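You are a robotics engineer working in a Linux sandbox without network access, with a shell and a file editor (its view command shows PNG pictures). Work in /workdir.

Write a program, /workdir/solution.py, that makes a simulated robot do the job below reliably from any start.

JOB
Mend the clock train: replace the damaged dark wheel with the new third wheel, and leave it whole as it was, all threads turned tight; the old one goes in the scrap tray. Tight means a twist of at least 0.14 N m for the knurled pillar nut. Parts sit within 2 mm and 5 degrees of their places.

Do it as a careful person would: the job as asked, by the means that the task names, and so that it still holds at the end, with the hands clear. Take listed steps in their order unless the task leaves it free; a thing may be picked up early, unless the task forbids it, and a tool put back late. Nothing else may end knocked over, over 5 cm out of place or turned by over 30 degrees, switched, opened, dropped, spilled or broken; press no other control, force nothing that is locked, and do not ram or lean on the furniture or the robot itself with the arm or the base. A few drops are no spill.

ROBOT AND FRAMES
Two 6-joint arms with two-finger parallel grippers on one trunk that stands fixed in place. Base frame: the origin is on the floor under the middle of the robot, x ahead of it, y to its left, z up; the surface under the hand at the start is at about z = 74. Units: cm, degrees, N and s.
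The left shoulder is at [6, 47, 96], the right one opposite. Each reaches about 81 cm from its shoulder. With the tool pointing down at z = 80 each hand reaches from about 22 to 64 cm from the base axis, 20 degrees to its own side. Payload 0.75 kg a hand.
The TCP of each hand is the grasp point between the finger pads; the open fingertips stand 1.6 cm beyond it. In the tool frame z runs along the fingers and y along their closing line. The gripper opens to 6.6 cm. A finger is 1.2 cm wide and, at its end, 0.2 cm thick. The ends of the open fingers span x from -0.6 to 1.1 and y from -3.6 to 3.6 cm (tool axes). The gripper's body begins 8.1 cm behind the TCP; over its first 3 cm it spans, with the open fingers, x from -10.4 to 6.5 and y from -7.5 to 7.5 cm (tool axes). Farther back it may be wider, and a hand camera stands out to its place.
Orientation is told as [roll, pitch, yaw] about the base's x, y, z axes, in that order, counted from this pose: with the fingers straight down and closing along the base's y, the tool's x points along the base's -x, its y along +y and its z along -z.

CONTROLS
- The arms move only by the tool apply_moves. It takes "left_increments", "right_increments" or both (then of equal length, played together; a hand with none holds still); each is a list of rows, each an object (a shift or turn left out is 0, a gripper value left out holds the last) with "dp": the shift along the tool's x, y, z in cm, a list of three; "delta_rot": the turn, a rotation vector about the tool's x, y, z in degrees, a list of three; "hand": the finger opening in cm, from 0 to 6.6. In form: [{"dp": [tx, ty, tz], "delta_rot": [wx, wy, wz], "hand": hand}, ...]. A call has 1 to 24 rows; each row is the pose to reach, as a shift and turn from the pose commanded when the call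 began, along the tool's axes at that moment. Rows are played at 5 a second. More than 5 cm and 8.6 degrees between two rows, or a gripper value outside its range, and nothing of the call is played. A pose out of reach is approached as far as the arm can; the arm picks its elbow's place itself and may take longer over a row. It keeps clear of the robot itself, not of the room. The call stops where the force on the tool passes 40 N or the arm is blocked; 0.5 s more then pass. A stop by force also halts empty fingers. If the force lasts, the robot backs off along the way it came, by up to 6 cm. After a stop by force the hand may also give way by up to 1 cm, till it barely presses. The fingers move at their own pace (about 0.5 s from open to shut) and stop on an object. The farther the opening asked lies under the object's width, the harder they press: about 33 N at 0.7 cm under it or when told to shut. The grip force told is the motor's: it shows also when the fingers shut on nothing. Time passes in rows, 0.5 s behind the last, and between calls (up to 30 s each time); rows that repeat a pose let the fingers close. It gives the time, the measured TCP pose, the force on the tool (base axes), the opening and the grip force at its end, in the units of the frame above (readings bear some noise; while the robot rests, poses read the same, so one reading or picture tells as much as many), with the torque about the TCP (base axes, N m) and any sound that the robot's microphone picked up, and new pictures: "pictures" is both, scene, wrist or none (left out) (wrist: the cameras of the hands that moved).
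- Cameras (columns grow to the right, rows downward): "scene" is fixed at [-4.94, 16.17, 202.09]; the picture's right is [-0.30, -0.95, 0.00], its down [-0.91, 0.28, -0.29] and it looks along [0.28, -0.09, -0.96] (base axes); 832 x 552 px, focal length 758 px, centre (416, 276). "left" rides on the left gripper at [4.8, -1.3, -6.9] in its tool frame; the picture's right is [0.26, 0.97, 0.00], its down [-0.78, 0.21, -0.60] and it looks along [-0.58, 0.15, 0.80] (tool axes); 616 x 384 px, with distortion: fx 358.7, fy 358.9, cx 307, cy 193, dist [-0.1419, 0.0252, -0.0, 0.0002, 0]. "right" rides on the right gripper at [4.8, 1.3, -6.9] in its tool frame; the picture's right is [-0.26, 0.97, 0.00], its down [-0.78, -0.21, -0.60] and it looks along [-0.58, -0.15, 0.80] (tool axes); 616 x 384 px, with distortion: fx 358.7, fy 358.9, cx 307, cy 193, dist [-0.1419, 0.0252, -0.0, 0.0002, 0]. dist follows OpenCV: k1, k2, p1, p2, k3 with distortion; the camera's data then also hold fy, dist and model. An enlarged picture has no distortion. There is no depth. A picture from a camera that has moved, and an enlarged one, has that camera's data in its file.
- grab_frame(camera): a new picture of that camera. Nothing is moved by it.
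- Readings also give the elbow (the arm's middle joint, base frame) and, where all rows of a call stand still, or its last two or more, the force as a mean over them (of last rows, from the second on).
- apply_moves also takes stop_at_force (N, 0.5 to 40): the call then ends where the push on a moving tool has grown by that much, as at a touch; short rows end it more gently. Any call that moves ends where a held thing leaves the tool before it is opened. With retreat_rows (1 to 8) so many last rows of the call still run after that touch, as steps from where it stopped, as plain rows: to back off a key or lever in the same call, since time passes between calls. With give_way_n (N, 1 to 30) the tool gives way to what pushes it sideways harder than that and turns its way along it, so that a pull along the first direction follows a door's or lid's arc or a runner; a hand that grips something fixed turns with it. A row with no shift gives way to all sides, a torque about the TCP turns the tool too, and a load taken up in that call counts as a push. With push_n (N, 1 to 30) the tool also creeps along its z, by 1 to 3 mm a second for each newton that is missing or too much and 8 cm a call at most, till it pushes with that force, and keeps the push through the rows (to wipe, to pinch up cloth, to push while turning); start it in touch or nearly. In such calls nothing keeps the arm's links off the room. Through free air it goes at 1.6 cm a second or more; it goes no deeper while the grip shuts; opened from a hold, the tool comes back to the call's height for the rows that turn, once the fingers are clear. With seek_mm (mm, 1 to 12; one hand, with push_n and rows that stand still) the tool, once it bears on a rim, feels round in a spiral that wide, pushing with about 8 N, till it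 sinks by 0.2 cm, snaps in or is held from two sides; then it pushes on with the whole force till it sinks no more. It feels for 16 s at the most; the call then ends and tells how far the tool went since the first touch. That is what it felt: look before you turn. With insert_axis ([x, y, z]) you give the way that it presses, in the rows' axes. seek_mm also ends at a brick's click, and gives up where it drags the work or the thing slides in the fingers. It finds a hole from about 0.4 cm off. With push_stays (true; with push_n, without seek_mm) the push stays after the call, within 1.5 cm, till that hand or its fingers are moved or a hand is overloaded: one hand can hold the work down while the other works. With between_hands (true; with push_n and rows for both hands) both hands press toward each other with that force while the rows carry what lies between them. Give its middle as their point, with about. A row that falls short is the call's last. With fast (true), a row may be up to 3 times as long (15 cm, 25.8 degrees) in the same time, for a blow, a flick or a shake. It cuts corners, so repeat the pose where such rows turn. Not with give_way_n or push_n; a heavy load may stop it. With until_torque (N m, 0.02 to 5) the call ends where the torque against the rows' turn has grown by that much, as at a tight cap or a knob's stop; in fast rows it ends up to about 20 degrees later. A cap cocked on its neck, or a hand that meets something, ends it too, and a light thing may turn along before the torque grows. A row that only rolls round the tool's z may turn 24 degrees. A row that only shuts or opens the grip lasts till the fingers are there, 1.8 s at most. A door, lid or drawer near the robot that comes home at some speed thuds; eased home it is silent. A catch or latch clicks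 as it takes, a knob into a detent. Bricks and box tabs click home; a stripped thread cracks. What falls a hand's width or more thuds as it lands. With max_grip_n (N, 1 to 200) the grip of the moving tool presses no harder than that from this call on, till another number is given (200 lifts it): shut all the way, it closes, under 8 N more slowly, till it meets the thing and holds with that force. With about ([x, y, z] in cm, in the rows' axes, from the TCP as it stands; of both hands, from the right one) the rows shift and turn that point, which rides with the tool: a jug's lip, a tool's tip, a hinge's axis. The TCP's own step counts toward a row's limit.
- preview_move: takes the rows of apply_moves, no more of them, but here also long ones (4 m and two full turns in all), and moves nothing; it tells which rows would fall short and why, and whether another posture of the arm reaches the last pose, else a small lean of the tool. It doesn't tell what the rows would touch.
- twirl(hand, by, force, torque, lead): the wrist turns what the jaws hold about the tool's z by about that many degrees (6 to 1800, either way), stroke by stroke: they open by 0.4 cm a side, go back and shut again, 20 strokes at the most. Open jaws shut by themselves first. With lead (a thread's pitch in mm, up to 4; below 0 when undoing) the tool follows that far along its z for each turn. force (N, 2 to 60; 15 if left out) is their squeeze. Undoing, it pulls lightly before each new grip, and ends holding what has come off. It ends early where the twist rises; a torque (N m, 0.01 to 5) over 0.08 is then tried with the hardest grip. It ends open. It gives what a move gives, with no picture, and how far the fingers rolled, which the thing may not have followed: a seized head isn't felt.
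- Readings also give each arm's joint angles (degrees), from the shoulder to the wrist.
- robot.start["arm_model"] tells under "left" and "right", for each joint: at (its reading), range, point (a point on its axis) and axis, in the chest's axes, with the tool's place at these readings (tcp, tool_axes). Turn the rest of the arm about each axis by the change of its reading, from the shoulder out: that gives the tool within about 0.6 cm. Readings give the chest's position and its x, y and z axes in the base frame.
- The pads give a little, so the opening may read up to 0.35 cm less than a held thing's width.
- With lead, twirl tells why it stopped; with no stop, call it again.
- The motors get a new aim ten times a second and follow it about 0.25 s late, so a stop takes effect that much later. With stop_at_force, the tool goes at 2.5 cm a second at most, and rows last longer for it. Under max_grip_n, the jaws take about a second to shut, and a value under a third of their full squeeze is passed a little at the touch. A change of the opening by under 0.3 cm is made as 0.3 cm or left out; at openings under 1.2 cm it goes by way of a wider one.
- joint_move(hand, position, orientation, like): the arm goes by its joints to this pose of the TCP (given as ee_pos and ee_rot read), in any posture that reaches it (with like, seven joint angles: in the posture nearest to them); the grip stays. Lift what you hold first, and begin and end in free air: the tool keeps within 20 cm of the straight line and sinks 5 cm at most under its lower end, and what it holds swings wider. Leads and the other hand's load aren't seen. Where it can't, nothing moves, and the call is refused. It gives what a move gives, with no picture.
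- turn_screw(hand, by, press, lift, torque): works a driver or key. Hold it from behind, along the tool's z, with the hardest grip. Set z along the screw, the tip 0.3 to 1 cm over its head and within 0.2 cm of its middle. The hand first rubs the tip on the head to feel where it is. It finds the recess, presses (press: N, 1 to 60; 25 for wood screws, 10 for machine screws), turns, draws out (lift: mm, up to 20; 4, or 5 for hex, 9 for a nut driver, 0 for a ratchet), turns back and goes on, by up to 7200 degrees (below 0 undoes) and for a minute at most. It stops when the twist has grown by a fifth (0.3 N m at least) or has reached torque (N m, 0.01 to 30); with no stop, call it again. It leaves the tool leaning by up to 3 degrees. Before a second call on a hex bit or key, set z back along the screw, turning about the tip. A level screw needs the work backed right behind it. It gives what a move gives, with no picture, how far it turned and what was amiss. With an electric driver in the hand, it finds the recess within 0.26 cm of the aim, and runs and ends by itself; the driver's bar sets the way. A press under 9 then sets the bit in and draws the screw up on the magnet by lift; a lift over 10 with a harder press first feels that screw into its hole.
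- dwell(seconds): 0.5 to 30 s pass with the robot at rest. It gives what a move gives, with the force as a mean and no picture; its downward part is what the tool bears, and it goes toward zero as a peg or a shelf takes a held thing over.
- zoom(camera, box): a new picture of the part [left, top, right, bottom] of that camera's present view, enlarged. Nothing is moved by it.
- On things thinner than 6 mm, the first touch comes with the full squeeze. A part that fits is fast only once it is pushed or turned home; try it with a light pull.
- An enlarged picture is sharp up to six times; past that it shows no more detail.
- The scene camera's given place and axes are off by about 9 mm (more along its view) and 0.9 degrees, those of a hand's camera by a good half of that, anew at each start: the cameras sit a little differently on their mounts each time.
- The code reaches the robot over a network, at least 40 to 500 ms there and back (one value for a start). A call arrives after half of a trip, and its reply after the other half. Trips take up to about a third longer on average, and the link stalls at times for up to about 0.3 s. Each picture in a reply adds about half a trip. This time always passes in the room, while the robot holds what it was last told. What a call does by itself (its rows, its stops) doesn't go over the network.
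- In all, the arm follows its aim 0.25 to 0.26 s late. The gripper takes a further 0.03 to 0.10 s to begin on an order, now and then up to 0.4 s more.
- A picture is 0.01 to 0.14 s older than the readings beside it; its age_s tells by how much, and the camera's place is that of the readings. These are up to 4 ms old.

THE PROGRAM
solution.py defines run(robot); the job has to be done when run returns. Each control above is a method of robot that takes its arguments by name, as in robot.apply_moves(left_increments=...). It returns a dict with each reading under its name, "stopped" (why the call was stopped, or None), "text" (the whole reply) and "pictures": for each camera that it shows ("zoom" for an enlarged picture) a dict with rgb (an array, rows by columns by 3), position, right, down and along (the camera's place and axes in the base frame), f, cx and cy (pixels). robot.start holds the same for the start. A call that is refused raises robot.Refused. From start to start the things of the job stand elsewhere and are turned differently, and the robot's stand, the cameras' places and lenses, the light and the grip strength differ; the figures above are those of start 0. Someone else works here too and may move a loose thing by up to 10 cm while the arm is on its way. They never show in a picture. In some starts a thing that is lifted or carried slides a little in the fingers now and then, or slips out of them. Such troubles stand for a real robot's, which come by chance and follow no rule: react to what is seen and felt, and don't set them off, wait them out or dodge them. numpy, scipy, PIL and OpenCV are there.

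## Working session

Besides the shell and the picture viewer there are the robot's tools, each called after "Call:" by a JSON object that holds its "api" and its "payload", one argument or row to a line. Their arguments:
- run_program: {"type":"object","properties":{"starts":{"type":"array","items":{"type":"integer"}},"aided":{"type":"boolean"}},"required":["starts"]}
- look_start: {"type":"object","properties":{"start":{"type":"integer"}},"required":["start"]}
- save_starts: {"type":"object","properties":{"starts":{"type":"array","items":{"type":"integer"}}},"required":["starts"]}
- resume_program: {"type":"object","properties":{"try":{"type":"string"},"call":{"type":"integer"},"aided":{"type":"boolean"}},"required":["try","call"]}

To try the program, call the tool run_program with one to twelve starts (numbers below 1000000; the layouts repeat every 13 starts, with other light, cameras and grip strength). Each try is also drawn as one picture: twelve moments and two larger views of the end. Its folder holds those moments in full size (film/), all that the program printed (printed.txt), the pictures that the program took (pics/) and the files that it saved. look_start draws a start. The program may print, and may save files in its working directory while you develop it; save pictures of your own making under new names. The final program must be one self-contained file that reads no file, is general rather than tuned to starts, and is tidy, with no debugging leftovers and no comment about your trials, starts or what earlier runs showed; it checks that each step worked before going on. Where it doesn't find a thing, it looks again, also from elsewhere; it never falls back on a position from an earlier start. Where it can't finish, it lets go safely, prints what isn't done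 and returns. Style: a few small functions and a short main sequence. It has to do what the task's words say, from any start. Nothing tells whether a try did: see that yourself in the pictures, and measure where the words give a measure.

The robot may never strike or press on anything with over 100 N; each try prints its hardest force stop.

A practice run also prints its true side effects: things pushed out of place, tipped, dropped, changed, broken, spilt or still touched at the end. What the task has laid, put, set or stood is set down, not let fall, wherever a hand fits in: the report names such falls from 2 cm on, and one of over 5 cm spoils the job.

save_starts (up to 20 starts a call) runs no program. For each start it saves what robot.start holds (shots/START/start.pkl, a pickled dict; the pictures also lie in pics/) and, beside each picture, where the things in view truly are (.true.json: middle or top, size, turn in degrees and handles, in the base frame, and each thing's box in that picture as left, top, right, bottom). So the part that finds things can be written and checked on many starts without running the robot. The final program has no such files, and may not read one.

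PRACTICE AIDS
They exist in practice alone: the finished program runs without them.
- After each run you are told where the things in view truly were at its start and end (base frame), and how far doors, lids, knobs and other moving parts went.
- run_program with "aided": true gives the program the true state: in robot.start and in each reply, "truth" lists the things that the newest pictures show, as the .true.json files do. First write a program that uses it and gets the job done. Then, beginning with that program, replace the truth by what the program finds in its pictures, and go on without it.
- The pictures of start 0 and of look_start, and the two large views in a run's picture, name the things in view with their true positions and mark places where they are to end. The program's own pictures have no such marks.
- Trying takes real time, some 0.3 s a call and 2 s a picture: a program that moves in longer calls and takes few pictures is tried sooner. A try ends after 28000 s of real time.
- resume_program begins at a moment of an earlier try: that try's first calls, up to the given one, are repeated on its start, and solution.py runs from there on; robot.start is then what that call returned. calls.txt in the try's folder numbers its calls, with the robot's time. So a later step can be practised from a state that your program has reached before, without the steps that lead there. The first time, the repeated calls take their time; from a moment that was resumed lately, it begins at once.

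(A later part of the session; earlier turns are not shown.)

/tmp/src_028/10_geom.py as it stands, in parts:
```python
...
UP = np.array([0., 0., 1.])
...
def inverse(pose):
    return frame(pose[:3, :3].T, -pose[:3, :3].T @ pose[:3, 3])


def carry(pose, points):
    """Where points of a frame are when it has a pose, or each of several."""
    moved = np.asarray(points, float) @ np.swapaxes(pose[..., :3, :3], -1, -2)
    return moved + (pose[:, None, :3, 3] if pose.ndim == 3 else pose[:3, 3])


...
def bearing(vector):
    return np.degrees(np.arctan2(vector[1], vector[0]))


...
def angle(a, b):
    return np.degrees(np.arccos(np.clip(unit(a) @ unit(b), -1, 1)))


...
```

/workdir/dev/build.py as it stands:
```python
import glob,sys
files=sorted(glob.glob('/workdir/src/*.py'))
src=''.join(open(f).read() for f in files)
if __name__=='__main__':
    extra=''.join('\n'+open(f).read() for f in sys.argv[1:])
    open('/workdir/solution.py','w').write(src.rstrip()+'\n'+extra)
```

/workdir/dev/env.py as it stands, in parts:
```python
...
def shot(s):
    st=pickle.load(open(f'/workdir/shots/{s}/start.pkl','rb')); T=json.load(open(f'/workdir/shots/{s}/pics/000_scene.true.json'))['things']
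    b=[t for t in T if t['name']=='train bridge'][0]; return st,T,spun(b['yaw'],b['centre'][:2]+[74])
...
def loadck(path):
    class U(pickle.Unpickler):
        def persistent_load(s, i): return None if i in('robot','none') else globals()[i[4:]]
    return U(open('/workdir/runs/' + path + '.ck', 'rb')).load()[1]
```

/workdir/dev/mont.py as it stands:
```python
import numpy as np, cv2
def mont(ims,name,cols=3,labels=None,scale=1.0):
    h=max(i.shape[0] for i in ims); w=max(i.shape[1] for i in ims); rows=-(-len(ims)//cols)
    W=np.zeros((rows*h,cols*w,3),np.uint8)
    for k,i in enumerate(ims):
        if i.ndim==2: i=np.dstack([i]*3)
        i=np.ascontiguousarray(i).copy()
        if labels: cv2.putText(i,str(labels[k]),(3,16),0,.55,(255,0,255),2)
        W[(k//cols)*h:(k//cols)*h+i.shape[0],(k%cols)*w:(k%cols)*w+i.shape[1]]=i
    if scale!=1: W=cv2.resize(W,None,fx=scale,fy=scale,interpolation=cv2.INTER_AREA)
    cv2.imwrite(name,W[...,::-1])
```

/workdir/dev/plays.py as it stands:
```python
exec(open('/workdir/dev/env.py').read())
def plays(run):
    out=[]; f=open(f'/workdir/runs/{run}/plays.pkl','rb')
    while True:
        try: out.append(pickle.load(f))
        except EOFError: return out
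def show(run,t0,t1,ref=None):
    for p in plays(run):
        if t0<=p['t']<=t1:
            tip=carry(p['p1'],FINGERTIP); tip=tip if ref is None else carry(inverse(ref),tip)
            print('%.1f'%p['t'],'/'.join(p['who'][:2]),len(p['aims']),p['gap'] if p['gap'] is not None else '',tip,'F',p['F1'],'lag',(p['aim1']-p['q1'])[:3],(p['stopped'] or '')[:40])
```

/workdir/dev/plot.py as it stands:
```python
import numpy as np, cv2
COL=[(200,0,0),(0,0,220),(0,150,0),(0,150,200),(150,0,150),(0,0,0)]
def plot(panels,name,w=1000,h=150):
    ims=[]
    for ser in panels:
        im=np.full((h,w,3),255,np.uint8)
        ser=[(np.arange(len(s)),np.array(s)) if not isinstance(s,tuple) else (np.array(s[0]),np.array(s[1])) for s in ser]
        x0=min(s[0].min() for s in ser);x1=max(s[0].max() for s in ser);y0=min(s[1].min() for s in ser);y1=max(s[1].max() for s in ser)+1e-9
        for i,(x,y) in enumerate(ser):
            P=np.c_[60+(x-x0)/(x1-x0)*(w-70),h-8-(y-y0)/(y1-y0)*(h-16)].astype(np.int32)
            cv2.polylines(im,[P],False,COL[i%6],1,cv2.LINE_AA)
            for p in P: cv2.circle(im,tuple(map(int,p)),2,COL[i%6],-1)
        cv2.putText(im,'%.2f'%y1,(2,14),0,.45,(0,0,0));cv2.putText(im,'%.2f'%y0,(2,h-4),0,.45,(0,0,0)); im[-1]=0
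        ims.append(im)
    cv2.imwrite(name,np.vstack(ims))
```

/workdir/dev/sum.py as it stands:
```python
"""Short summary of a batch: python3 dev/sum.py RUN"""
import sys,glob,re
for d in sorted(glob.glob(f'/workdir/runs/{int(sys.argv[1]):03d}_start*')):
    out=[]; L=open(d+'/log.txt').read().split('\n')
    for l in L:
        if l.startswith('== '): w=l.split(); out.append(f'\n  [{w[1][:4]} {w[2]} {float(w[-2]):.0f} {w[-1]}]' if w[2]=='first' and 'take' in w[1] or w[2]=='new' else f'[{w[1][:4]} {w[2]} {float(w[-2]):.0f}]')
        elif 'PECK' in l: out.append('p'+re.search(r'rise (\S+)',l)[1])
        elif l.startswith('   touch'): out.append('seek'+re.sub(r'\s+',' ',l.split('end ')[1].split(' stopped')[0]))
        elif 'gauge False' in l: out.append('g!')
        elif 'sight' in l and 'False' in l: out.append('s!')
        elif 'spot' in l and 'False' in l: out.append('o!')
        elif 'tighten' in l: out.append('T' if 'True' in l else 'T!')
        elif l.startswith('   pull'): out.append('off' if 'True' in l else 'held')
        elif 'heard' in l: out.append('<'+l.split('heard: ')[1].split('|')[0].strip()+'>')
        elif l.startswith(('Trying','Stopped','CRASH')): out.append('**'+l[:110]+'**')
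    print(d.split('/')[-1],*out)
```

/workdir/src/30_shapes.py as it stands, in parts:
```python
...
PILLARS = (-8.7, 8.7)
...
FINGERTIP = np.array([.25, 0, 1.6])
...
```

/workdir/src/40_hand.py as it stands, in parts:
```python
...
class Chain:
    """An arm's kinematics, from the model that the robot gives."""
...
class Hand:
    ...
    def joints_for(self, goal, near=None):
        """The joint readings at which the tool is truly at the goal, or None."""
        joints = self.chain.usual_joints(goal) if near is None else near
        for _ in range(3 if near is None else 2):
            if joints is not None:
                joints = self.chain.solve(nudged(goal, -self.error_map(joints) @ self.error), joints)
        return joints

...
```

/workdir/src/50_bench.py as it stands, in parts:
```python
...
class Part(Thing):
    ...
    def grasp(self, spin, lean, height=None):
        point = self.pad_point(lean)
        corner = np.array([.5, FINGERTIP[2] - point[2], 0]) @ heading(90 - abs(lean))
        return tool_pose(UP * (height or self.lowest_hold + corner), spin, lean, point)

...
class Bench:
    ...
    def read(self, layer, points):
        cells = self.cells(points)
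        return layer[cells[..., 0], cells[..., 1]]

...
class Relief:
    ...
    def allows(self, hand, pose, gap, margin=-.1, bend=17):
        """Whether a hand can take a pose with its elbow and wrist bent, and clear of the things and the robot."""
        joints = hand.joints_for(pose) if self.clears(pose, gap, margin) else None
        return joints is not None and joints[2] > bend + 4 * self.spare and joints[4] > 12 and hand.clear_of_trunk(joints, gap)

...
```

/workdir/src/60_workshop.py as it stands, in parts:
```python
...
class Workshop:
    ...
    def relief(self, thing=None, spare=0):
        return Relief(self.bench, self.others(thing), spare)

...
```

```bash
cd /workdir; cat > /tmp/a.py <<'E'
exec(open('/workdir/dev/plays.py').read())
for run in ('030_start31','030_start38','030_start39'):
    P=plays(run)
    for i,p in enumerate(P):
        if i+1<len(P) and 'back_off' in P[i+1]['who'] and 'back_off' not in p['who'] and p['part']:
            print(run,p['part'],p['stopped'])
            for q in P[i-2:i+1]: print('  %.1f-%.1f'%(q['t'],q['t1']),'/'.join(q['who'][:3]),len(q['aims']),carry(q['p0'],FINGERTIP),'->',carry(q['p1'],FINGERTIP),'F',q['F1'])
E
python3 /tmp/a.py; for f in 030_start31:69 030_start38:68 030_start39:188 028_start20:149 024_start23:130; do r=${f%:*}; n=${f#*:}; echo "# $r"; sed -n "$((n-3)),$((n))p" runs/$r/log.txt | cut -c1-170; done; sed -n 1,135p src/20_vision.py
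```

```text
030_start31 train bridge None
  236.2-237.5 grip/close_on/take 2 [38.46 -6.3  81.36] -> [38.56 -6.32 81.34] F [1.1 2.  6.8]
  237.5-239.2 line/take/bring 5 [38.56 -6.32 81.34] -> [38.47 -6.33 82.47] F [ 0.9  1.7 -4.2]
  239.2-241.4 line/lift/take 3 [38.47 -6.33 82.47] -> [38.3  -6.36 85.39] F [ 2.1  2.2 -0.2]
030_start38 train bridge None
  242.7-243.6 settle/close_on/take 1 [38.33  3.98 81.11] -> [38.33  3.96 81.18] F [ 1.2 -0.4  0. ]
  243.6-244.9 grip/close_on/take 2 [38.33  3.96 81.18] -> [38.38  3.91 81.18] F [-0.4 -0.4 -0.2]
  244.9-247.7 line/take/bring 5 [38.38  3.91 81.18] -> [38.37  3.96 82.37] F [ 3.6 -2.6  0.5]
030_start39 train bridge None
  564.5-566.3 line/take/fetch 5 [28.62  3.42 74.08] -> [28.55  3.62 75.39] F [ 0.2  0.1 -2.2]
  566.3-567.8 line/lift/take 3 [28.55  3.62 75.39] -> [28.56  3.55 77.93] F [-0.4 -0.5 -3.3]
  567.8-572.0 travel/come_over/insert 10 [28.52  3.54 77.99] -> [34.86  3.39 86.16] F [ 0.3 -1.5  0.1]
# 030_start31
  rest r spare 1.25 [28.5 -2.5 74.2] tool tilt 12 slack 14.9 cpu 0.0
  sight k16 r t 233.2 True [ 0.19 -0.07 -0.07 -0.22 -0.03  0.07] sup 0.75 n 278 sd [0.02 0.02 0.03]
  settle True [-0.08  0.01  0.01] [0.05 0.31 0.02] dt 0.0
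   >> stopped in row 3 (right hand): the held thing left the tool
# 030_start38
  rest l spare 1.25 [42.  29.  74.2] tool tilt 0 slack 20.1 cpu 0.0
  sight k16 l t 238.7 True [ 0.23  0.1  -0.03  0.13 -0.09 -0.04] sup 0.72 n 309 sd [0.02 0.02 0.03]
  settle True [-0.04  0.05 -0.07] [0.19 0.14 0.1 ] dt 1.9
   >> stopped in row 5 (left hand): the held thing left the tool
# 030_start39
  sight k67 l t 567.8 True [-0.03 -0.01  0.06  0.03 -0.02  0.04] sup 0.97 n 140 sd [0.06 0.1  0.07]
  gauge True [-0.03 -0.    0.01 -0.03 -0.24 -0.1 ] at [ 0.3  -0.    1.69] sup 1.00 n 58 tilt 0.7 err(tool) [-0.17  0.09  0.2 ] tilt 0
CHECKPOINT held2 call 283 t 567.8
   >> stopped in row 6 (left hand): the held thing left the tool
# 028_start20
  sight k36 r t 408.3 True [-0.05 -0.16  0.1  -0.39  0.11  0.18] sup 0.81 n 80 sd [0.1  0.09 0.11]
  spot k37 train bridge True [ 30.09 -10.04  74.43] az -136 tilt 1 sup 1.00 n 211 cpu 0.2
  settle True [ 0.01 -0.05  0.04] [-0.09 -0.18  0.21] dt 0.0
   >> stopped in row 3 (right hand): the held thing left the tool
# 024_start23
  sight k31 r t 398.4 True [ 0.    0.    0.01 -0.04  0.    0.07] sup 0.86 n 38 sd [0.11 0.06 0.07]
  gauge True [-0.04  0.02 -0.12  0.03  8.04  0.27] at [1.8  0.02 1.03] sup 0.56 n 14 tilt 64.3 err(tool) [-0.03  0.08 -0.16] tilt 58
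Stopped: there is no place to lay the new wheel. Not done: fit the new wheel, fit the escape wheel, fit the train bridge, fit the second pillar nut, fit the first pillar 
   >> stopped in row 5 (right hand): the held thing left the tool

# ---------------------------------------------------------------- pictures and outline fitting

class View:
    """A picture without distortion, its camera's pose, and a mask of the pixels that count."""

    def __init__(self, picture, gains=1):
        self.rgb = (picture['rgb'] * gains).astype(np.float32)
        self.valid = np.ones(self.rgb.shape[:2], np.uint8)
        self.f = float(picture['f'])
        self.centre = np.array([picture['cx'], picture['cy']]) - .5
        axes = np.c_[picture['right'], picture['down'], picture['along']]
        self.pose = frame(Rotation.from_matrix(axes).as_matrix(), picture['position'])
        self.contrasts = {}
        if 'dist' in picture:
            self.straighten(picture)

    def straighten(self, picture):
        lens = np.array([[self.f, 0, self.centre[0]], [0, picture['fy'], self.centre[1]], [0, 0, 1]])
        margin = np.array([40, 24])
        self.centre = self.centre + margin
        plain = np.array([[self.f, 0, self.centre[0]], [0, self.f, self.centre[1]], [0, 0, 1]])
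        size = tuple(int(n) for n in self.rgb.shape[1::-1] + 2 * margin)
        maps = cv2.initUndistortRectifyMap(lens, np.array(picture['dist'], float), None, plain, size, cv2.CV_32FC1)
        self.rgb = cv2.remap(self.rgb, *maps, cv2.INTER_CUBIC, borderMode=cv2.BORDER_REPLICATE).clip(0, 255)
        self.valid = cv2.remap(self.valid, *maps, cv2.INTER_NEAREST)

    def balance(self):
        """Gives the cutting mat, the greenest thing on the table, its usual tint; tells the colour gains for that."""
        pixels = self.project(lattice((22, -30, TABLE), (62, 30, TABLE), .7))
        colours = sample(cv2.blur(self.rgb, (3, 3)), pixels)[sample(self.valid, pixels) > 0] + 1
        warmth = colours[:, 0] / colours[:, 1] + (colours[:, 1] < 35)
        mat = np.median(colours[warmth < 1.13 * np.percentile(warmth, 5)], 0)
        gains = np.clip(np.array([.79, 1, .86]) * mat[1] / mat, .75, 1.25)
        self.rgb *= gains
        return gains

    def pixels(self, points):
        """Where points given in the camera's frame appear."""
        return points[..., :2] / np.maximum(points[..., 2:], .5) * self.f + self.centre

    def ray(self, pixel):
        return self.pose[:3, :3] @ np.r_[(np.asarray(pixel) - self.centre) / self.f, 1]

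    def project(self, points):
        """Where points of the room appear."""
        return self.pixels(carry(inverse(self.pose), points))

    def without(self, *shapes):
        """The same view, less what shapes in the room cover."""
        view = copy.copy(self)
        view.valid, view.contrasts = self.valid.copy(), {}
        for _, corners in (solid for shape in shapes for solid in shape.solids):
            if carry(inverse(self.pose), corners)[:, 2].max() > 1:
                paint(view.valid, self.project(corners), 2, 0)
        return view

    def share(self, points, material):
        """How much the visible ones of some points in the room look like a material, on average."""
        pixels = self.project(points)
        seen = sample(self.valid, pixels)
        return np.sum(likeness(sample(self.rgb, pixels), material) * seen) / max(seen.sum(), 1)

    def colour(self, points):
        """The usual colour at some points in the room, as a material."""
        return ' '.join(f'{value:.0f}' for value in np.median(sample(self.rgb, self.project(points)), 0))

    def contrast(self, material, step):
        """For eight directions, how far the material ends at each pixel of the picture thinned by step."""
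        if (material, step) not in self.contrasts:
            like = cv2.blur(likeness(self.rgb, material).astype(np.float32), (step, step))[::step, ::step]
            both = np.dstack([like, self.valid[::step, ::step]])
            sides = np.array([cv2.warpAffine(both, np.c_[np.eye(2), 1.3 * heading(45 * k)[:2]], like.shape[::-1])
                              for k in range(8)])
            inner, outer = sides, np.roll(sides, 4, 0)
            self.contrasts[material, step] = (inner[..., 0] - outer[..., 0]) * inner[..., 1] * outer[..., 1]
        return self.contrasts[material, step]


def sample(image, pixels):
    """The image's values at an array of pixel places; 0 outside it."""
    flat = pixels.reshape(-1, 2).astype(np.float32)
    grid = np.resize(flat, (len(flat) // 1000 + 1, 1000, 2))
    values = cv2.remap(image, grid, None, cv2.INTER_LINEAR)
    return values.reshape(-1, *image.shape[2:])[:len(flat)].reshape(pixels.shape[:-1] + image.shape[2:])


def likeness(rgb, material):
    """How much each colour looks like the material, from 0 to 1. A material may also be a colour's three numbers."""
    if material.startswith('no '):
        return 1 - likeness(rgb, material[3:])
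    if material[0].isdigit():
        return ramp(np.linalg.norm(np.log((rgb + 20) / (np.array(material.split(), float) + 20)), axis=-1), .5, .12)
    red, green, blue = np.moveaxis(np.log(rgb + 4), -1, 0)
    warm, yellow, light = red - green - .03, green - blue - .04, rgb.max(-1)
    tint = np.hypot(warm, yellow)
    if material == 'mat':
        return ramp(warm, -.06, -.16)
    if material == 'wood':
        return ramp(warm, -.1, .05)
    if material == 'red':
        return ramp(warm, .45, .65) * ramp(yellow, .45, .3)
    if material == 'brass':
        glare = ramp(light, 195, 225) * ramp(warm, .17, .1) * ramp(yellow, .13, .22)
        return np.maximum(ramp(yellow, .36, .55) * ramp(light, 35, 60), glare)
    if material == 'bright':
        return np.maximum(likeness(rgb, 'brass'), ramp(rgb[..., :2].min(-1), 200, 230))
    if material == 'dark':
        return ramp(warm, -.02, .08) * ramp(warm, .65, .45) * ramp(light, 150, 110)
    if material == 'paper':
        return ramp(tint, .3, .16) * ramp(light, 120, 150)
    if material == 'steel':
        return ramp(tint, .3, .16) * ramp(warm, -.17, -.09) * ramp(light, 55, 95)
    if material == 'arbor':
        return ramp(warm, -.19, -.09) * ramp(warm, .6, .4) * ramp(yellow, .26, .14) * ramp(light, 40, 60)
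    return ramp(tint, .22, .12) * ramp(light, 125, 85)


class Shape:
    """Convex solids, each a material and its corners. A solid hides those before it in the list.

    One with the material None only hides.
    """

    def __init__(self, solids):
        self.solids = solids
        self.points = np.vstack([corners for _, corners in solids])
        self.ends = np.cumsum([0] + [len(corners) for _, corners in solids])

    def __add__(self, other):
        return Shape(self.solids + other.solids)

    def moved(self, pose):
        return Shape([(material, carry(pose, corners)) for material, corners in self.solids])
```

```bash
cd /workdir; ls runs/030_start31 | grep -v "^k[0-9]" | head -30; cat runs/030_start31/printed.txt | cut -c1-300 | head -20; grep -n "left the tool" runs/02[0-3]*/*.txt runs/01[6-9]*/*.txt | cut -c1-200 | head -20; python3 dev/sum.py 030 | cut -c1-220
```

```text
calls.txt
film
film.png
log.txt
pics
plays.pkl
printed.txt
solution.py
take_out0.ck
take_out1.ck
Trying again: the train bridge slipped out of the fingers.
 Stopped: the train bridge could not be picked up. Not done: take out the train bridge, take out the escape wheel, scrap the damaged wheel, fit the new
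runs/020_start5/printed.txt:91:   >> stopped in row 6 (left hand): the held thing left the tool; the commanded pose is now the measured one
runs/022_start11/log.txt:50:   >> stopped in row 9 (left hand): the held thing left the tool
runs/022_start7/log.txt:53:   >> heard: thud, thud | stopped in row 5 (right hand): the held thing left the tool
runs/023_start2/log.txt:102:   >> stopped in row 4 (right hand): the held thing left the tool
runs/023_start5/log.txt:63:   >> stopped in row 3 (right hand): the held thing left the tool
runs/018_start7/printed.txt:45:   >> stopped in row 5 (right hand): the held thing left the tool; the commanded pose is now the measured one
runs/019_start5/printed.txt:12:   >> stopped in row 7 (left hand): the held thing left the tool; the commanded pose is now the measured one
runs/019_start5/printed.txt:51:   >> stopped in row 16 (left hand): the held thing left the tool; the commanded pose is now the measured one
030_start30 s! 
  [take first 29 16:23] off [take second 123] off [take train 223] [take escape 251] g! [scra damaged 298] s! s! 
  [fit new 333 16:35] g! p0.19 [fit escape 368] g! p0.04 [fit train 408] p0.11 [fit second 450] seek[-0. -0.02 0.39] dt 18.8 held T [fit first 590] seek[ 0.02 -0.05 0.45] dt 10.8 held T
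030_start31 
  [take first 27 16:23] off [take second 133] off [take train 230] **Trying again: the train bridge slipped out of the fingers.** o! o! o! o! o! o! o! o! o! o! o! o! o! o! o! o! o! o! o! **Stopped: the train bridge could
030_start32 
  [take first 34 16:23] off s! [take second 144] off [take train 265] [take escape 301] s! s! s! [scra damaged 334] 
  [fit new 379 16:37] g! p0.22 [fit escape 424] s! s! g! p0.01 [fit train 471] s! p0.11 [fit second 514] seek[-0.06 -0.02 0.53] dt 19.2 held T [fit first 666] seek[-0.07 -0.03 0.5 ] dt 19.1 held T
030_start33 
  [take first 29 16:23] s! off [take second 184] off [take train 284] [take escape 309] [scra damaged 346] 
  [fit new 385 16:38] g! p0.18 [fit escape 438] g! p0.66 g! p0.01 [fit train 499] p0.08 [fit second 544] seek[ 0.04 -0.05 0.54] dt 14.0 held T [fit first 678] seek[ 0.09 -0. 0.48] dt 7.9 held T
030_start34 
  [take first 24 16:22] **Trying again: the first pillar nut is not between the fingers.** o! o! o! o! o! o! o! o! o! o! o! o! **Trying again: the first pillar nut is not between the fingers.** o! o! o! o! o! o! o! o! o!
030_start35 
  [take first 24 16:23] held off s! s! [take second 165] off [take train 254] [take escape 275] [scra damaged 300] 
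  [fit new 330 16:36] g! p0.74 g! p0.08 [fit escape 382] s! g! p0.69 p-0.06 [fit train 424] p0.08 [fit second 456] seek[-0.15 -0.03 0.51] dt 18.3 held T [fit first 579] seek[-0.04 -0. 0.57] dt 7.5 held **Stopped: the fir
030_start36 
  [take first 25 16:22] s! held off [take second 194] off [take train 287] [take escape 306] s! s! [scra damaged 329] 
  [fit new 361 16:36] s! s! s! s! g! p0.61 g! p0.14 [fit escape 496] s! s! g! p0.06 [fit train 528] p0.04 [fit second 565] seek[ 0.02 -0.05 0.47] dt 18.3 held T [fit first 692] seek[-0.11 0.01 0.62] dt 10.1 held T
030_start37 o! o! o! o! 
  [take first 28 16:23] off [take second 132] off [take train 238] [take escape 270] s! s! s! [scra damaged 300] 
  [fit new 340 16:35] g! p0.14 [fit escape 380] s! s! s! g! p0.67 g! p0.03 [fit train 431] p0.11 [fit second 472] seek[ 0.11 -0.06 0.41] dt 9.8 held T [fit first 606] seek[-0.06 -0.04 0.56] dt 7.8 held T
030_start38 
  [take first 27 16:23] off [take second 127] off [take train 229] **Trying again: the train bridge slipped out of the fingers.** o! o! o! o! o! o! o! o! o! o! o! o! o! o! o! o! o! o! o! [take escape 324] s! s! [scra dam
  [fit new 391 16:37] o! o! o! g! p0.20 [fit escape 488] s! s! s! g! p0.00 [fit train 530] p0.07 [fit second 576] seek[ 0.02 -0.05 0.54] dt 7.5 held T [fit first 703] seek[ 0.02 -0.05 0.31] dt 18.6 held T
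030_start39 
  [take first 30 16:24] off [take second 135] off [take train 243] [take escape 277] s! s! s! [scra damaged 309] 
  [fit new 356 16:36] s! g! p0.17 [fit escape 434] s! s! s! s! s! s! s! g! p0.72 g! p-0.00 [fit train 553] **Trying again: the train bridge slipped out of the fingers.** p-0.02 [fit second 630] o! seek[ 0.24 -0.03 0.11] 
030_start41 
  [take first 24 16:23] s! held off g! [take second 192] off [take train 280] [take escape 304] [scra damaged 329] 
  [fit new 360 16:37] s! s! p0.18 [fit escape 436] s! g! p0.03 [fit train 470] p1.25 p0.15 [fit second 512] seek[-0.02 -0.03 0.44] dt 18.4 held T [fit first 633] seek[-0.24 0.01 0.37] dt 18.4 off **Trying again: the firs
030_start42 
  [take first 24 16:22] s! held held off g! **Trying again: the first pillar nut slipped out of the fingers.** o! o! o! o! o! o! o! o! o! o! o! o! s! **Trying again: the first pillar nut is not between the fingers.** o! 
```

```bash
cd /workdir; for f in 020_start5/printed.txt:91 022_start11/log.txt:50 022_start7/log.txt:53 023_start2/log.txt:102 023_start5/log.txt:63 018_start7/printed.txt:45; do r=${f%:*}; n=${f#*:}; echo "# $r"; sed -n "$((n-4)),$((n+1))p" runs/$r | cut -c1-150; done; sed -n 135,303p src/20_vision.py
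```

```text
# 020_start5/printed.txt
   stroke t 241.4 turns 0.54 rise 0.60 before -0.66 after -0.94 [-0.35  0.31] F [ 3.6 -5.5  0.9] Tz -0.04 2.02 22.2 -0.22>-0.15
   pull False 0.02 [ 0.7 -0.2 11.2]
   >> heard: thud
  settle False [-0.33  0.15 -0.38] [0.52 0.39 0.15] dt 2.0
   >> stopped in row 6 (left hand): the held thing left the tool; the commanded pose is now the measured one
   stroke t 252.6 turns 0.54 rise 0.60 before -0.38 after -0.08 [-0.36  0.06] F [-0.6  2.2 -0.7] Tz 0.01 0.0 16.8 -0.22>-0.15
# 022_start11/log.txt
 SEEK from [-0.14  0.07  0.96] F [0.3 0.9 0. ] lag [ 0.15 -0.3  -0.94]
   >> the left tool went since the first touch: [0.07, -0.06, -0.15]
   stay [-0.02  0.    0.01] dt 1.0 F [-1.2  1.7  1.9]
   touch [ 0.05 -0.02  0.51] end [ 0.14 -0.02  0.36] dt 18.9 stopped False F [-1.2  1.7  1.9] [(38.5, 12.7, 83.3, -16.0, 0), (38.5, -4.7, 82.7, -90.0,
   >> stopped in row 9 (left hand): the held thing left the tool
   stay [0.03 0.02 0.  ] dt 1.1 F [-0.2  1.1  0.1]
# 022_start7/log.txt
   stroke t 157.1 turns 6.15 rise 0.60 before 0.01 after -0.02 [-0.01  0.  ] F [-6.4 -3.5  0.2] Tz -0.02 2.05 30.2 -0.01>-0.01
   pull True ['0.42/-2N', '0.89/-2N']
  sight k8 r t 159.9 True [-0.01 -0.11 -0.   -0.02 -0.02  0.05] sup 0.89 n 73 sd [0.03 0.04 0.04]
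  gauge True [ 0.09 -0.03  0.07 -0.   -0.    0.  ] at [ 0.37 -0.03  2.16]  tilt 0.3 [(53.8, -7.8, 84.2, -82.0, 1), (41.6, -19.9, 82.7, -135.0, 0)]
   >> heard: thud, thud | stopped in row 5 (right hand): the held thing left the tool
   stay [-0.09 -0.07 -0.02] dt 1.0 F [-2.5 -2.  -0.6]
# 023_start2/log.txt
CHECKPOINT take_out1 call 131 t 268.0
== take_out train bridge t 268.0 12:04
  sight k13 r t 270.4 True [-0.03  0.11 -0.01  0.03 -0.42 -0.02] sup 0.74 n 285 sd [0.02 0.02 0.03]
  settle False [0.15 0.04 0.17] [ 0.29 -0.25 -0.33] dt 2.4
   >> stopped in row 4 (right hand): the held thing left the tool
   stay [ 0.02 -0.04  0.02] dt 0.8 F [2.1 0.7 0.2]
# 023_start5/log.txt
  sight k12 r t 229.4 True [ 0.15 -0.05  0.01 -0.13 -0.08 -0.08] sup 0.74 n 341 sd [0.02 0.02 0.02]
  settle True [-0.02 -0.12  0.  ] [-0.29  0.27 -0.23] dt 0.0
  sight k13 r t 237.1 True [ 0.01 -0.    0.01 -0.07  0.04  0.03] sup 1.00 n 184 sd [0.06 0.1  0.03]
  gauge True [ -0.08  -0.01   0.04   0.14 -11.24  -0.47] at [ 0.04 -0.01  1.66] sup 0.47 n 81 tilt 10.6 err(tool) [ 0.01 -0.03 -0.09] tilt 13
   >> stopped in row 3 (right hand): the held thing left the tool
   stay [ 0.    0.01 -0.  ] dt 1.1 F [ 1.6  2.  -0.6]
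# 018_start7/printed.txt
  settle True [-0.06 -0.05 -0.02] [-0.23  0.15 -0.28] dt 2.0
  sight k18 r t 495.7 True [ 0.   -0.01 -0.06  0.07  0.07  0.04] sup 1.00 n 97 sd [0.1  0.1  0.09]
  gauge True [-0.03  0.04 -0.1   0.38 -9.44 -0.13] at [-0.06  0.04  1.82] sup 0.73 n 54 tilt 8.8 [(41.2, -8.7, 74.7, -152.0, 0), (52.9, -21.0, 78.4, -
CHECKPOINT held1 call 248 t 495.7
   >> stopped in row 5 (right hand): the held thing left the tool; the commanded pose is now the measured one
Trying again: the pillar nut slipped out of the fingers.


def paint(mask, pixels, margin, value):
    hull = cv2.convexHull(pixels.clip(-5000, 5000).round().astype(np.int32))
    cv2.fillConvexPoly(mask, hull, value)
    if margin:
        cv2.polylines(mask, [hull], True, value, 2 * margin)


class Outline:
    """Probes along the visible outline of a shape whose corners appear at the given pixels."""

    def __init__(self, valid, shape, pixels, spacing=4):
        free = valid.copy()
        rows, self.materials = [np.zeros((0, 4))], [material for material, _ in shape.solids]
        for index in reversed(range(len(shape.solids))):
            own = pixels[shape.ends[index]:shape.ends[index + 1]]
            if self.materials[index]:
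                rows.append(self.probes(own, shape.ends[index], index, free, spacing))
            paint(free, own, int(spacing > 3) * 2, 0)
        rows = np.vstack(rows)
        self.first, self.second, self.solid = rows[:, :3].astype(int).T
        self.share = rows[:, 3:]
        along = pixels[self.second] - pixels[self.first]
        self.along = along / np.linalg.norm(along, axis=1, keepdims=True)
        self.normal = self.along[:, ::-1] * [1, -1]

    @staticmethod
    def probes(own, offset, index, free, spacing):
        first = cv2.convexHull(own.astype(np.float32), returnPoints=False)[:, 0]
        second = np.roll(first, -1)
        run = np.r_[0, np.cumsum(np.linalg.norm(own[second] - own[first], axis=1))]
        steps = np.linspace(0, run[-1], int(np.clip(run[-1] / spacing, 16, 1500)), endpoint=False)
        side = np.searchsorted(run, steps, 'right').clip(1, len(first)) - 1
        share = (steps - run[side]) / np.maximum(np.diff(run)[side], 1e-9)
        at = own[first[side]] + share[:, None] * (own[second[side]] - own[first[side]])
        rows = np.c_[first[side] + offset, second[side] + offset, np.full(len(side), index), share]
        return rows[sample(free, at) > 0]

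    def at(self, pixels):
        return pixels[self.first] * (1 - self.share) + pixels[self.second] * self.share

    def likeness(self, colours):
        """For colours in rows, one row a probe: their likeness to that probe's material."""
        result = np.zeros(colours.shape[:-1])
        for index in np.unique(self.solid):
            result[self.solid == index] = likeness(colours[self.solid == index], self.materials[index])
        return result


def find_edges(view, outline, pixels, reach):
    """For each probe, the best edge within reach along its normal, and how sure it is.

    Colours are averaged along the edge in favour of the material, so that a row of teeth reads as its tips.
    """
    at = outline.at(pixels)
    steps = np.arange(-reach - 3, reach + 4)
    line = at[:, None] + steps[:, None] * outline.normal[:, None]
    strip = sample(view.rgb, line[:, :, None] + np.arange(-4.5, 5, 1.5)[:, None] * outline.along[:, None, None])
    weights = (outline.likeness(strip) ** 2 + .03) * [.2, .3, .6, 1, .6, .3, .2]
    colours = np.sum(strip * weights[..., None], 2) / weights.sum(2)[..., None]
    like = outline.likeness(colours)
    slope = np.linalg.norm(colours[:, 2:] - colours[:, :-2], axis=2) / (colours[:, 1:-1].max(2) + 60)
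    inner, outer = np.maximum(like[:, :-6], like[:, 1:-5]), np.minimum(like[:, 6:], like[:, 5:-1])
    peak = (slope[:, 2:-2] >= slope[:, 1:-3]) & (slope[:, 2:-2] >= slope[:, 3:-1])
    score = np.minimum(slope[:, 2:-2], .4) * peak * (inner - outer).clip(0) * sample(view.valid, line[:, 6:])
    best = np.argmax(score * (1 - .5 * (steps[3:-3] / reach) ** 2), 1)
    row = np.arange(len(at))
    before, here, after = (slope[row, best + k] for k in (1, 2, 3))
    fine = ((before - after) / np.minimum(2 * (before + after - 2 * here), -1e-6)).clip(-.5, .5)
    return at + (best - reach + fine)[:, None] * outline.normal, ramp(score[row, best], .01, .08)


class Fit:
    """Fits parameters to outlines. Each term is (view, shape, its corners in the camera's frame by parameters).

    spread is how far each parameter may lie from 0. After the fit, support is the share of the outline
    that lies on edges, count their number and doubt the parameters' covariance.
    """

    def __init__(self, terms, spread, start=None, reaches=(10, 6, 3, 3)):
        self.terms, self.spread = terms, np.asarray(spread, float)
        self.x = np.zeros(len(spread)) if start is None else np.array(start, float)
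        for reach in reaches:
            self.matches = [self.match(term, reach) for term in terms]
            self.solve(max(.7, reach / 5))
        sure = np.concatenate([sure for _, _, sure in self.matches])
        self.count = float(np.sum(sure * (np.abs(self.misses(self.x)) < 1.5)))
        self.support = self.count / max(len(sure), 1)
        self.merit = self.count * self.support

    def match(self, term, reach):
        view, shape, corners = term
        pixels = view.pixels(corners(self.x))
        outline = Outline(cv2.erode(view.valid, np.ones((5, 5), np.uint8), borderValue=0), shape, pixels)
        return (outline, *find_edges(view, outline, pixels, reach))

    def misses(self, x):
        return np.concatenate([np.sum((outline.at(view.pixels(corners(x))) - edges) * outline.normal, 1)
                               for (view, _, corners), (outline, edges, _) in zip(self.terms, self.matches)])

    def solve(self, tolerance):
        sure = np.concatenate([sure for _, _, sure in self.matches])
        prior, misses = np.diag(self.spread ** -2), self.misses(self.x)
        slopes = np.array([(self.misses(self.x + step) - misses) / 1e-4 for step in np.eye(len(self.x)) * 1e-4]).T
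        for _ in range(6):
            weighted = slopes.T * (.15 * sure / (1 + (misses / tolerance) ** 2) / tolerance ** 2)
            self.doubt = np.linalg.inv(weighted @ slopes + prior)
            self.x = self.x - self.doubt @ (weighted @ misses + prior @ self.x)
            misses = self.misses(self.x)


def best_slide(view, shape, pixels, reach, step):
    """The slide across the picture that lays a shape's outline best on its materials' borders, and its score."""
    outline = Outline(np.ones_like(view.valid), shape, pixels, spacing=2 * step)
    span = int(reach / step)
    score = np.zeros((2 * span + 1, 2 * span + 1), np.float32)
    ways = np.round(bearing(outline.normal.T) / 45).astype(int) % 8
    for (x, y), way, solid in zip((outline.at(pixels) / step).round().astype(int) - span, ways, outline.solid):
        patch = view.contrast(outline.materials[solid], step)[way, max(y, 0):y + 2 * span + 1, max(x, 0):x + 2 * span + 1]
        score[max(-y, 0):, max(-x, 0):][:len(patch), :patch.shape[1]] += patch
    score = cv2.GaussianBlur(score, (3, 3), .7) / (len(ways) + 10)
    return (np.array(np.unravel_index(score.argmax(), score.shape)[::-1]) - span) * step, score.max()


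def slide_along_table(view, shape_from, pose, reach):
    """Slides a thing by up to reach cm to where the view shows it best: its score, and its pose there.

    shape_from gives the thing's shape as seen from a point in its own frame.
    """
    shape = shape_from(carry(inverse(pose), view.pose[:3, 3])).moved(pose)
    middle = shape.points.mean(0)
    scale = view.f / max(carry(inverse(view.pose), middle)[2], 5)
    slide, score = best_slide(view, shape, view.project(shape.points), reach * scale, int(.17 * scale + .5) or 1)
    ray = view.ray(view.project(middle) + slide)
    return score, shifted(pose, view.pose[:3, 3] + ray * (middle[2] - view.pose[2, 3]) / ray[2] - middle)


def refine(view, shape_from, pose, pivot, spread, reaches=(8, 5, 3, 3)):
    """Fits a thing's pose, which may change by spread along and about the axes of the pose pivot."""
    shape = shape_from(carry(inverse(pose), view.pose[:3, 3]))
    before, after = inverse(view.pose) @ pivot, inverse(pivot) @ pose
    points = carry(after, shape.points)
    fit = Fit([(view, shape, lambda x: carry(before @ nudged(np.eye(4), x), points))], spread, reaches=reaches)
    fit.pose = pivot @ nudged(np.eye(4), fit.x) @ after
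    return fit


def between_pads(view, shape_from, pose, tool, tilts):
    """The pose of a held thing, which may have slid and tilted between the pads, or None."""
    pads = tool @ frame(position=FINGERTIP - UP * .4)
    fits = [refine(view, shape_from, swung(pose, pads[:3, 3], pads[:3, 1] * tilt), pads, [.3, .05, .3, 1.2, 8, 1.2],
                   (14, 9, 5, 3, 3)) for tilt in tilts]
    fit = max(fits, key=lambda each: each.merit)
    return fit.pose if fit.support > .4 and fit.merit > 15 else None


def candidates(view, shape_from, guesses, reach):
    """The guessed poses, each slid to its best place, the likeliest first."""
    slid = [slide_along_table(view, shape_from, pose, reach) for pose in guesses]
    return [pose for _, pose in sorted(slid, key=lambda each: -each[0])]


def locate(view, shape_from, guesses, reach, spread):
    """The best fit of a thing that lies within reach of one of the guessed poses; the first has the usual tilt."""
    middle, usual = shape_from(UP * 50).points.mean(0), angle(guesses[0][:3, 2], UP)
    fits = [refine(view, shape_from, pose, frame(position=carry(pose, middle)), spread, (12, 8, 5, 3, 3))
            for pose in candidates(view, shape_from, guesses, reach)[:max(4, len(guesses) // 15)]]
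    return max(fits, key=lambda fit: fit.merit * (1 if abs(angle(fit.pose[:3, 2], UP) - usual) < 10 else .75))
```

```bash
cd /workdir; cp -r src /tmp/src_030; cat > /tmp/a.py <<'E'
exec(open('/workdir/dev/env.py').read())
for run in ('030_start41','030_start35'):
    w=loadck(run+'/take_out0'); nut=w.parts[0]; hand=[h for h in w.hands if h.side=='right'][0]
    print(run, nut.seat[:3,3], np.linalg.norm((nut.seat[:3,3]-hand.chain.shoulder)[:2]))
    rel=w.relief(nut); outward=bearing(carry(inverse(nut.seat), hand.chain.shoulder))+180
    for lean in (15,23,30,37,42):
        row=[]
        for bend in (17,30,35,40):
            ok=[s for s in range(-120,121,2) if rel.allows(hand,nut.seat@nut.grasp(outward+s,lean),3.3,bend=bend)]
            row.append((min(ok),max(ok)) if ok else None)
        q=hand.joints_for(nut.seat@nut.grasp(outward,lean))
        print(lean,row,None if q is None else q.round(0))
E
python3 /tmp/a.py; cat > /tmp/b.py <<'E'
exec(open('/workdir/dev/plays.py').read())
# error of single settle steps and of grips by elbow bend
rows=[]
for run in sorted(glob.glob('/workdir/runs/030_*')):
    run=run.split('/')[-1]; P=plays(run); w=loadck(run+'/take_out0') if glob.glob(f'/workdir/runs/{run}/take_out0.ck') else None
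    for a,b in zip(P,P[1:]):
        if b['who'][0]=='swing' and b['who'][1]=='go_back' and not b['stopped']:
            rows.append((run[-2:],b['who'][2],b['q1'][2],*(b['aim1']-b['q1'])[:3],*np.sign(b['aims'][-1]-b['aims'][-3])[:3],len(b['aims']), angle(b['p1'][:3,2],-UP)))
import collections
G=collections.defaultdict(list)
for r in rows:
    if r[-1]>10: G[r[0],r[1]].append(r[2:])
for k,v in G.items():
    v=np.array(v); print(k,len(v),'J3 %.0f lean %.0f'%(v[:,0].mean(),v[:,-1].mean()),'lag',v[:,1:4].mean(0),'sd',v[:,1:4].std(0),'dir',v[:,4:7].mean(0))
E
python3 /tmp/b.py
```

```text
030_start41 [57.16 -5.41 82.  ] 65.94671802823446
15 [None, None, None, None] None
23 [(-22, 20), (-12, 12), None, None] [41. 62. 33. -3. 63. -4.]
30 [(-40, 38), (-38, 38), (-34, 34), (-28, 30)] [41. 54. 50. -3. 47. -4.]
37 [(-48, 46), (-46, 46), (-44, 46), (-40, 42)] [41. 50. 62. -3. 33. -3.]
42 [(-50, 48), (-50, 48), (-48, 48), (-46, 46)] [41. 48. 68. -4. 23. -3.]
030_start35 [54.36 -5.89 82.  ] 63.4879480311403
15 [(-60, 56), (-52, 50), (-46, 44), (-36, 34)] [39. 53. 48.  0. 65. -2.]
23 [(-68, 66), (-66, 62), (-62, 58), (-56, 54)] [39. 46. 63.  0. 49. -2.]
30 [(-72, 68), (-70, 66), (-66, 64), (-64, 60)] [39. 42. 73.  1. 36. -3.]
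37 [(-72, 70), (-72, 70), (-70, 68), (-66, 64)] [39. 40. 81.  2. 24. -4.]
42 [(-72, 58), (-72, 58), (-70, 58), (-68, 58)] [39. 38. 86.  4. 15. -6.]
('33', 'unscrew') 18 J3 35 lean 23 lag [ 0.27 -0.41 -1.41] sd [0.07 0.23 0.46] dir [ 1.  1. -1.]
('33', 'run_down') 18 J3 34 lean 23 lag [-0.24 -0.53 -1.2 ] sd [0.06 0.36 0.76] dir [-1.  1. -1.]
('33', 'tighten') 1 J3 35 lean 23 lag [-0.12 -0.17 -1.98] sd [0. 0. 0.] dir [-1.  1. -1.]
('34', 'unscrew') 18 J3 25 lean 15 lag [ 0.23 -0.13 -2.15] sd [0.05 0.43 0.78] dir [ 1.  1. -1.]
('35', 'unscrew') 17 J3 31 lean 30 lag [ 0.27 -0.4  -1.32] sd [0.04 0.27 0.53] dir [ 1.  1. -1.]
('35', 'run_down') 3 J3 25 lean 30 lag [-0.3  -0.6  -1.92] sd [0.24 0.04 0.64] dir [-0.33  1.   -1.  ]
('35', 'stroke') 1 J3 24 lean 30 lag [-0.59 -1.6  -0.27] sd [0. 0. 0.] dir [-1.  1. -1.]
('36', 'unscrew') 22 J3 28 lean 37 lag [ 0.11 -0.52 -1.27] sd [0.07 0.53 1.08] dir [ 1.  1. -1.]
('36', 'run_down') 27 J3 33 lean 30 lag [-0.03 -0.82 -0.71] sd [0.08 0.34 0.66] dir [-1.  1. -1.]
('36', 'tighten') 1 J3 53 lean 30 lag [ 0.03 -2.23 -0.56] sd [0. 0. 0.] dir [-1. -1.  1.]
('41', 'unscrew') 30 J3 42 lean 37 lag [ 0.14 -0.41 -1.6 ] sd [0.14 0.21 0.41] dir [ 1.  1. -1.]
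('42', 'unscrew') 28 J3 39 lean 37 lag [ 0.36 -0.62 -0.99] sd [0.75 0.33 0.67] dir [ 1.  1. -1.]
('42', 'stroke') 1 J3 39 lean 38 lag [ 3.11 -0.03 -1.27] sd [0. 0. 0.] dir [ 1.  1. -1.]
```

```bash
cd /workdir; cat > /tmp/a.py <<'E'
exec(open('/workdir/dev/env.py').read())
import os,collections
G=collections.defaultdict(list)
for s in sorted(int(d) for d in os.listdir('/workdir/shots') if d.isdigit()):
    st,T,M=shot(s)
    ch=[Chain(st,side) for side in('right','left')]
    D=[min(np.linalg.norm((carry(M,(x,0,0))-c.shoulder)[:2]) for c in ch) for x in PILLARS]
    G[s%13].append(round(max(D),1))
for k in sorted(G): print(k,G[k])
E
python3 /tmp/a.py; cat dev/fake.py | head -70
```

```text
0 [np.float64(53.3), np.float64(53.3), np.float64(53.4), np.float64(53.3), np.float64(53.3), np.float64(53.3)]
1 [np.float64(53.3), np.float64(53.3), np.float64(53.3), np.float64(53.3), np.float64(53.3), np.float64(53.3)]
2 [np.float64(67.0), np.float64(67.0), np.float64(67.0), np.float64(67.0), np.float64(67.0), np.float64(67.0)]
3 [np.float64(67.0), np.float64(67.0), np.float64(67.0), np.float64(67.0), np.float64(67.0), np.float64(67.0)]
4 [np.float64(53.4), np.float64(53.3), np.float64(53.3), np.float64(53.4), np.float64(53.3)]
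5 [np.float64(54.9), np.float64(54.9), np.float64(54.9), np.float64(55.0), np.float64(55.0)]
6 [np.float64(53.3), np.float64(53.3), np.float64(53.3), np.float64(53.4), np.float64(53.3)]
7 [np.float64(61.9), np.float64(62.0), np.float64(62.0), np.float64(61.9), np.float64(61.9)]
8 [np.float64(61.9), np.float64(62.0), np.float64(61.9), np.float64(62.0), np.float64(62.0)]
9 [np.float64(61.9), np.float64(61.9), np.float64(62.0), np.float64(61.9), np.float64(61.9), np.float64(62.0)]
10 [np.float64(67.0), np.float64(67.0), np.float64(67.0), np.float64(67.0), np.float64(66.9), np.float64(67.0)]
11 [np.float64(53.3), np.float64(53.3), np.float64(53.3), np.float64(53.4), np.float64(53.3), np.float64(53.3)]
12 [np.float64(53.3), np.float64(53.3), np.float64(53.3), np.float64(53.3), np.float64(53.3), np.float64(53.3)]
"""Offline run of the whole program on a kinematic fake robot (no pictures)."""
exec(open('/workdir/dev/env.py').read())
import traceback,os
DEV=[a for a in sys.argv[1:] if not a.isdigit()]; sys.argv=[a for a in sys.argv if a not in DEV]
if DEV:
    os.chdir('/tmp'); exec(open('/workdir/dev/t_common.py').read()+open('/workdir/dev/'+DEV[0]+'.py').read()); keep=lambda *a,**k:0; checkpoint=lambda *a:None; Count0=Count; Count=lambda r:r.w.robot
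class Fake:
    class Refused(Exception): pass
    def __init__(s): s.t=0; s.n=0; s.start={'time':0}
    def grab_frame(s,camera): return {'text':'time'}
    def reply(s,h,gap,stopped=None,F=0,T=0):
        P=h.chain.forward(h.q)[0]; p=h.side+'_'
        return {'text':'time','time':round(s.t,1),p+'ee_pos':P[:3,3],p+'ee_rot':Rotation.from_matrix(P[:3,:3]@TOOL_DOWN).as_euler('xyz',degrees=True),p+'finger_gap':gap,p+'grasp_force':0,p+'wrist_force':[0,0,F],p+'ft_torque':[0,0,T],p+'joint angles':np.insert(h.q,2,0),'stopped':stopped}
    def joint_move(s,hand,position,orientation,like):
        h=[h for h in s.w.hands if h.side==hand][0]; s.t+=1; s.n+=1; T=h.torque[2]
        h.q=h.chain.solve(frame(Rotation.from_euler('xyz',orientation,degrees=True).as_matrix()@TOOL_DOWN,position),h.joints); return s.reply(h,h.gap)
    def apply_moves(s,left_increments=None,right_increments=None,fast=False,until_torque=None,push_n=None,seek_mm=None,insert_axis=None):
        if seek_mm:
            h=s.w.busy; P=h.pose@h.hold; h.q=h.joints_for(shifted(h.pose,h.part.seat[:3,3]+UP*.6-P[:3,3]),h.joints); s.t+=10; h.part.u=6.1
            return s.reply(h,h.gap,'sank')
        rows=left_increments or right_increments; h=[h for h in s.w.hands if h.side==('left' if left_increments else 'right')][0]
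        A=h.chain.forward(h.aim)[0]; q=h.aim; s.t+=.2*len(rows)+.7; s.n+=1; prev=np.eye(4); y0=yaw_of(h.pose); dy=0
        for r in rows:
            S=frame(turn(r['delta_rot']),r['dp']); d=difference(S,prev); prev=S
            assert np.linalg.norm(d[:3])<(15 if fast else 5) and np.linalg.norm(d[3:])<(25.8 if fast else 8.6),d
            q=h.chain.solve(A@S,q); assert q is not None
            y1=yaw_of(h.pose_at(q)); dy+=wrap(y1-y0); y0=y1
        h.q=q; gap=rows[-1].get('hand',h.gap); tip=carry(h.pose_at(q),FINGERTIP); T=0; stop=None
        if 'hand' in rows[-1]:
            near=min(s.w.parts,key=lambda p:np.linalg.norm(p.middle(p.pose)-tip)+9*(p.name=='new wheel' and s.w.parts[4].fitted)) if s.w.parts else None
            nuts=[p for p in s.w.parts[:2] if np.linalg.norm(p.middle(p.seat)-tip)<2]
            if nuts and nuts[0].fitted or nuts and h.part is None: near=nuts[0]
            gap=max(gap,near.width-.07) if near else gap
            if nuts and gap<2.2:
                n=nuts[0]; n.u=min(max(getattr(n,'u',0)+dy/360,0),6.1)
                if n.u==0 and dy<0: T=.31; stop='torque' if until_torque else None
        elif h.part is None and 2<gap<2.2:
            n=[p for p in s.w.parts[:2] if np.linalg.norm(p.middle(p.seat)-tip)<3]
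            if n and n[0].u<6.1: h.q=h.joints
        F=0
        if h.part and h.part.name!='x':
            P=h.pose_at(q)@h.hold; low=carry(P,h.part.feet)[:,2].min()
            if low<74.0: F=6
            if isinstance(h.part,Nut) and not h.part.fitted and np.linalg.norm((P-h.part.seat)[:2,3])<1:
                top=1.0 if np.linalg.norm((P-h.part.seat)[:2,3])>.1 else .65; r=P[2,3]-h.part.seat[2,3]
                if r<top: F=6; h.q=h.joints_for(shifted(h.pose_at(q),UP*(top-r)),q)
        return s.reply(h,gap,stop,F,T)
Hand.picture=lambda h: type('V',(),dict(share=lambda *a:1))(); Hand.sight=lambda *a:True; Hand.gauge=lambda *a:True; Hand.unhidden=lambda h,v:v; Hand.note_lag=lambda *a:None
place_is_free=lambda *a:True; Workshop.spot=lambda w,v,t,p,r:t.pose; Workshop.review=lambda w,t:w.park(); Workshop.survey=lambda w:None
def load(s):
    r=('014' if s==2 else '015')+f'_start{s}'; w,new=loadck(r+'/found'); m=w.movement
    w.bench=Bench(kv(K(r,6 if s==9 else 5)),m.pose); w.parts=[]
    w.tray.pose=spun(bearing(w.tray.pose[:3,0]),(*w.tray.pose[:2,3],74))
    def search(w,t): return w.grounded(t,new.pose,UP)
    Workshop.search=search; f=Fake(); f.w=w; w.robot=Count0(f) if DEV else f
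    for h in w.hands: h.robot=w.robot; h.lag*=0; h.aim=h.q=h.joints; h.home=tool_pose(h.chain.shoulder+(38,0,13),0,0)
    return w,f
W=Workshop; P0=persist
def persist(w,step,p):
    t=f.t; P0(w,step,p); out.append(f'{w.busy.side[0] if w.busy else "-"}{f.t-t:.0f}')
for s in [int(a) for a in sys.argv[1:]] or range(13):
    Workshop=W; w,f=load(s); Workshop=lambda r:w; out=[]; t=time.time()
    try: run(f)
    except Exception: traceback.print_exc(limit=-4)
    print(s,'sim %.0f calls %d cpu %.0f'%(f.t,f.n,time.time()-t),*out,flush=True)
```

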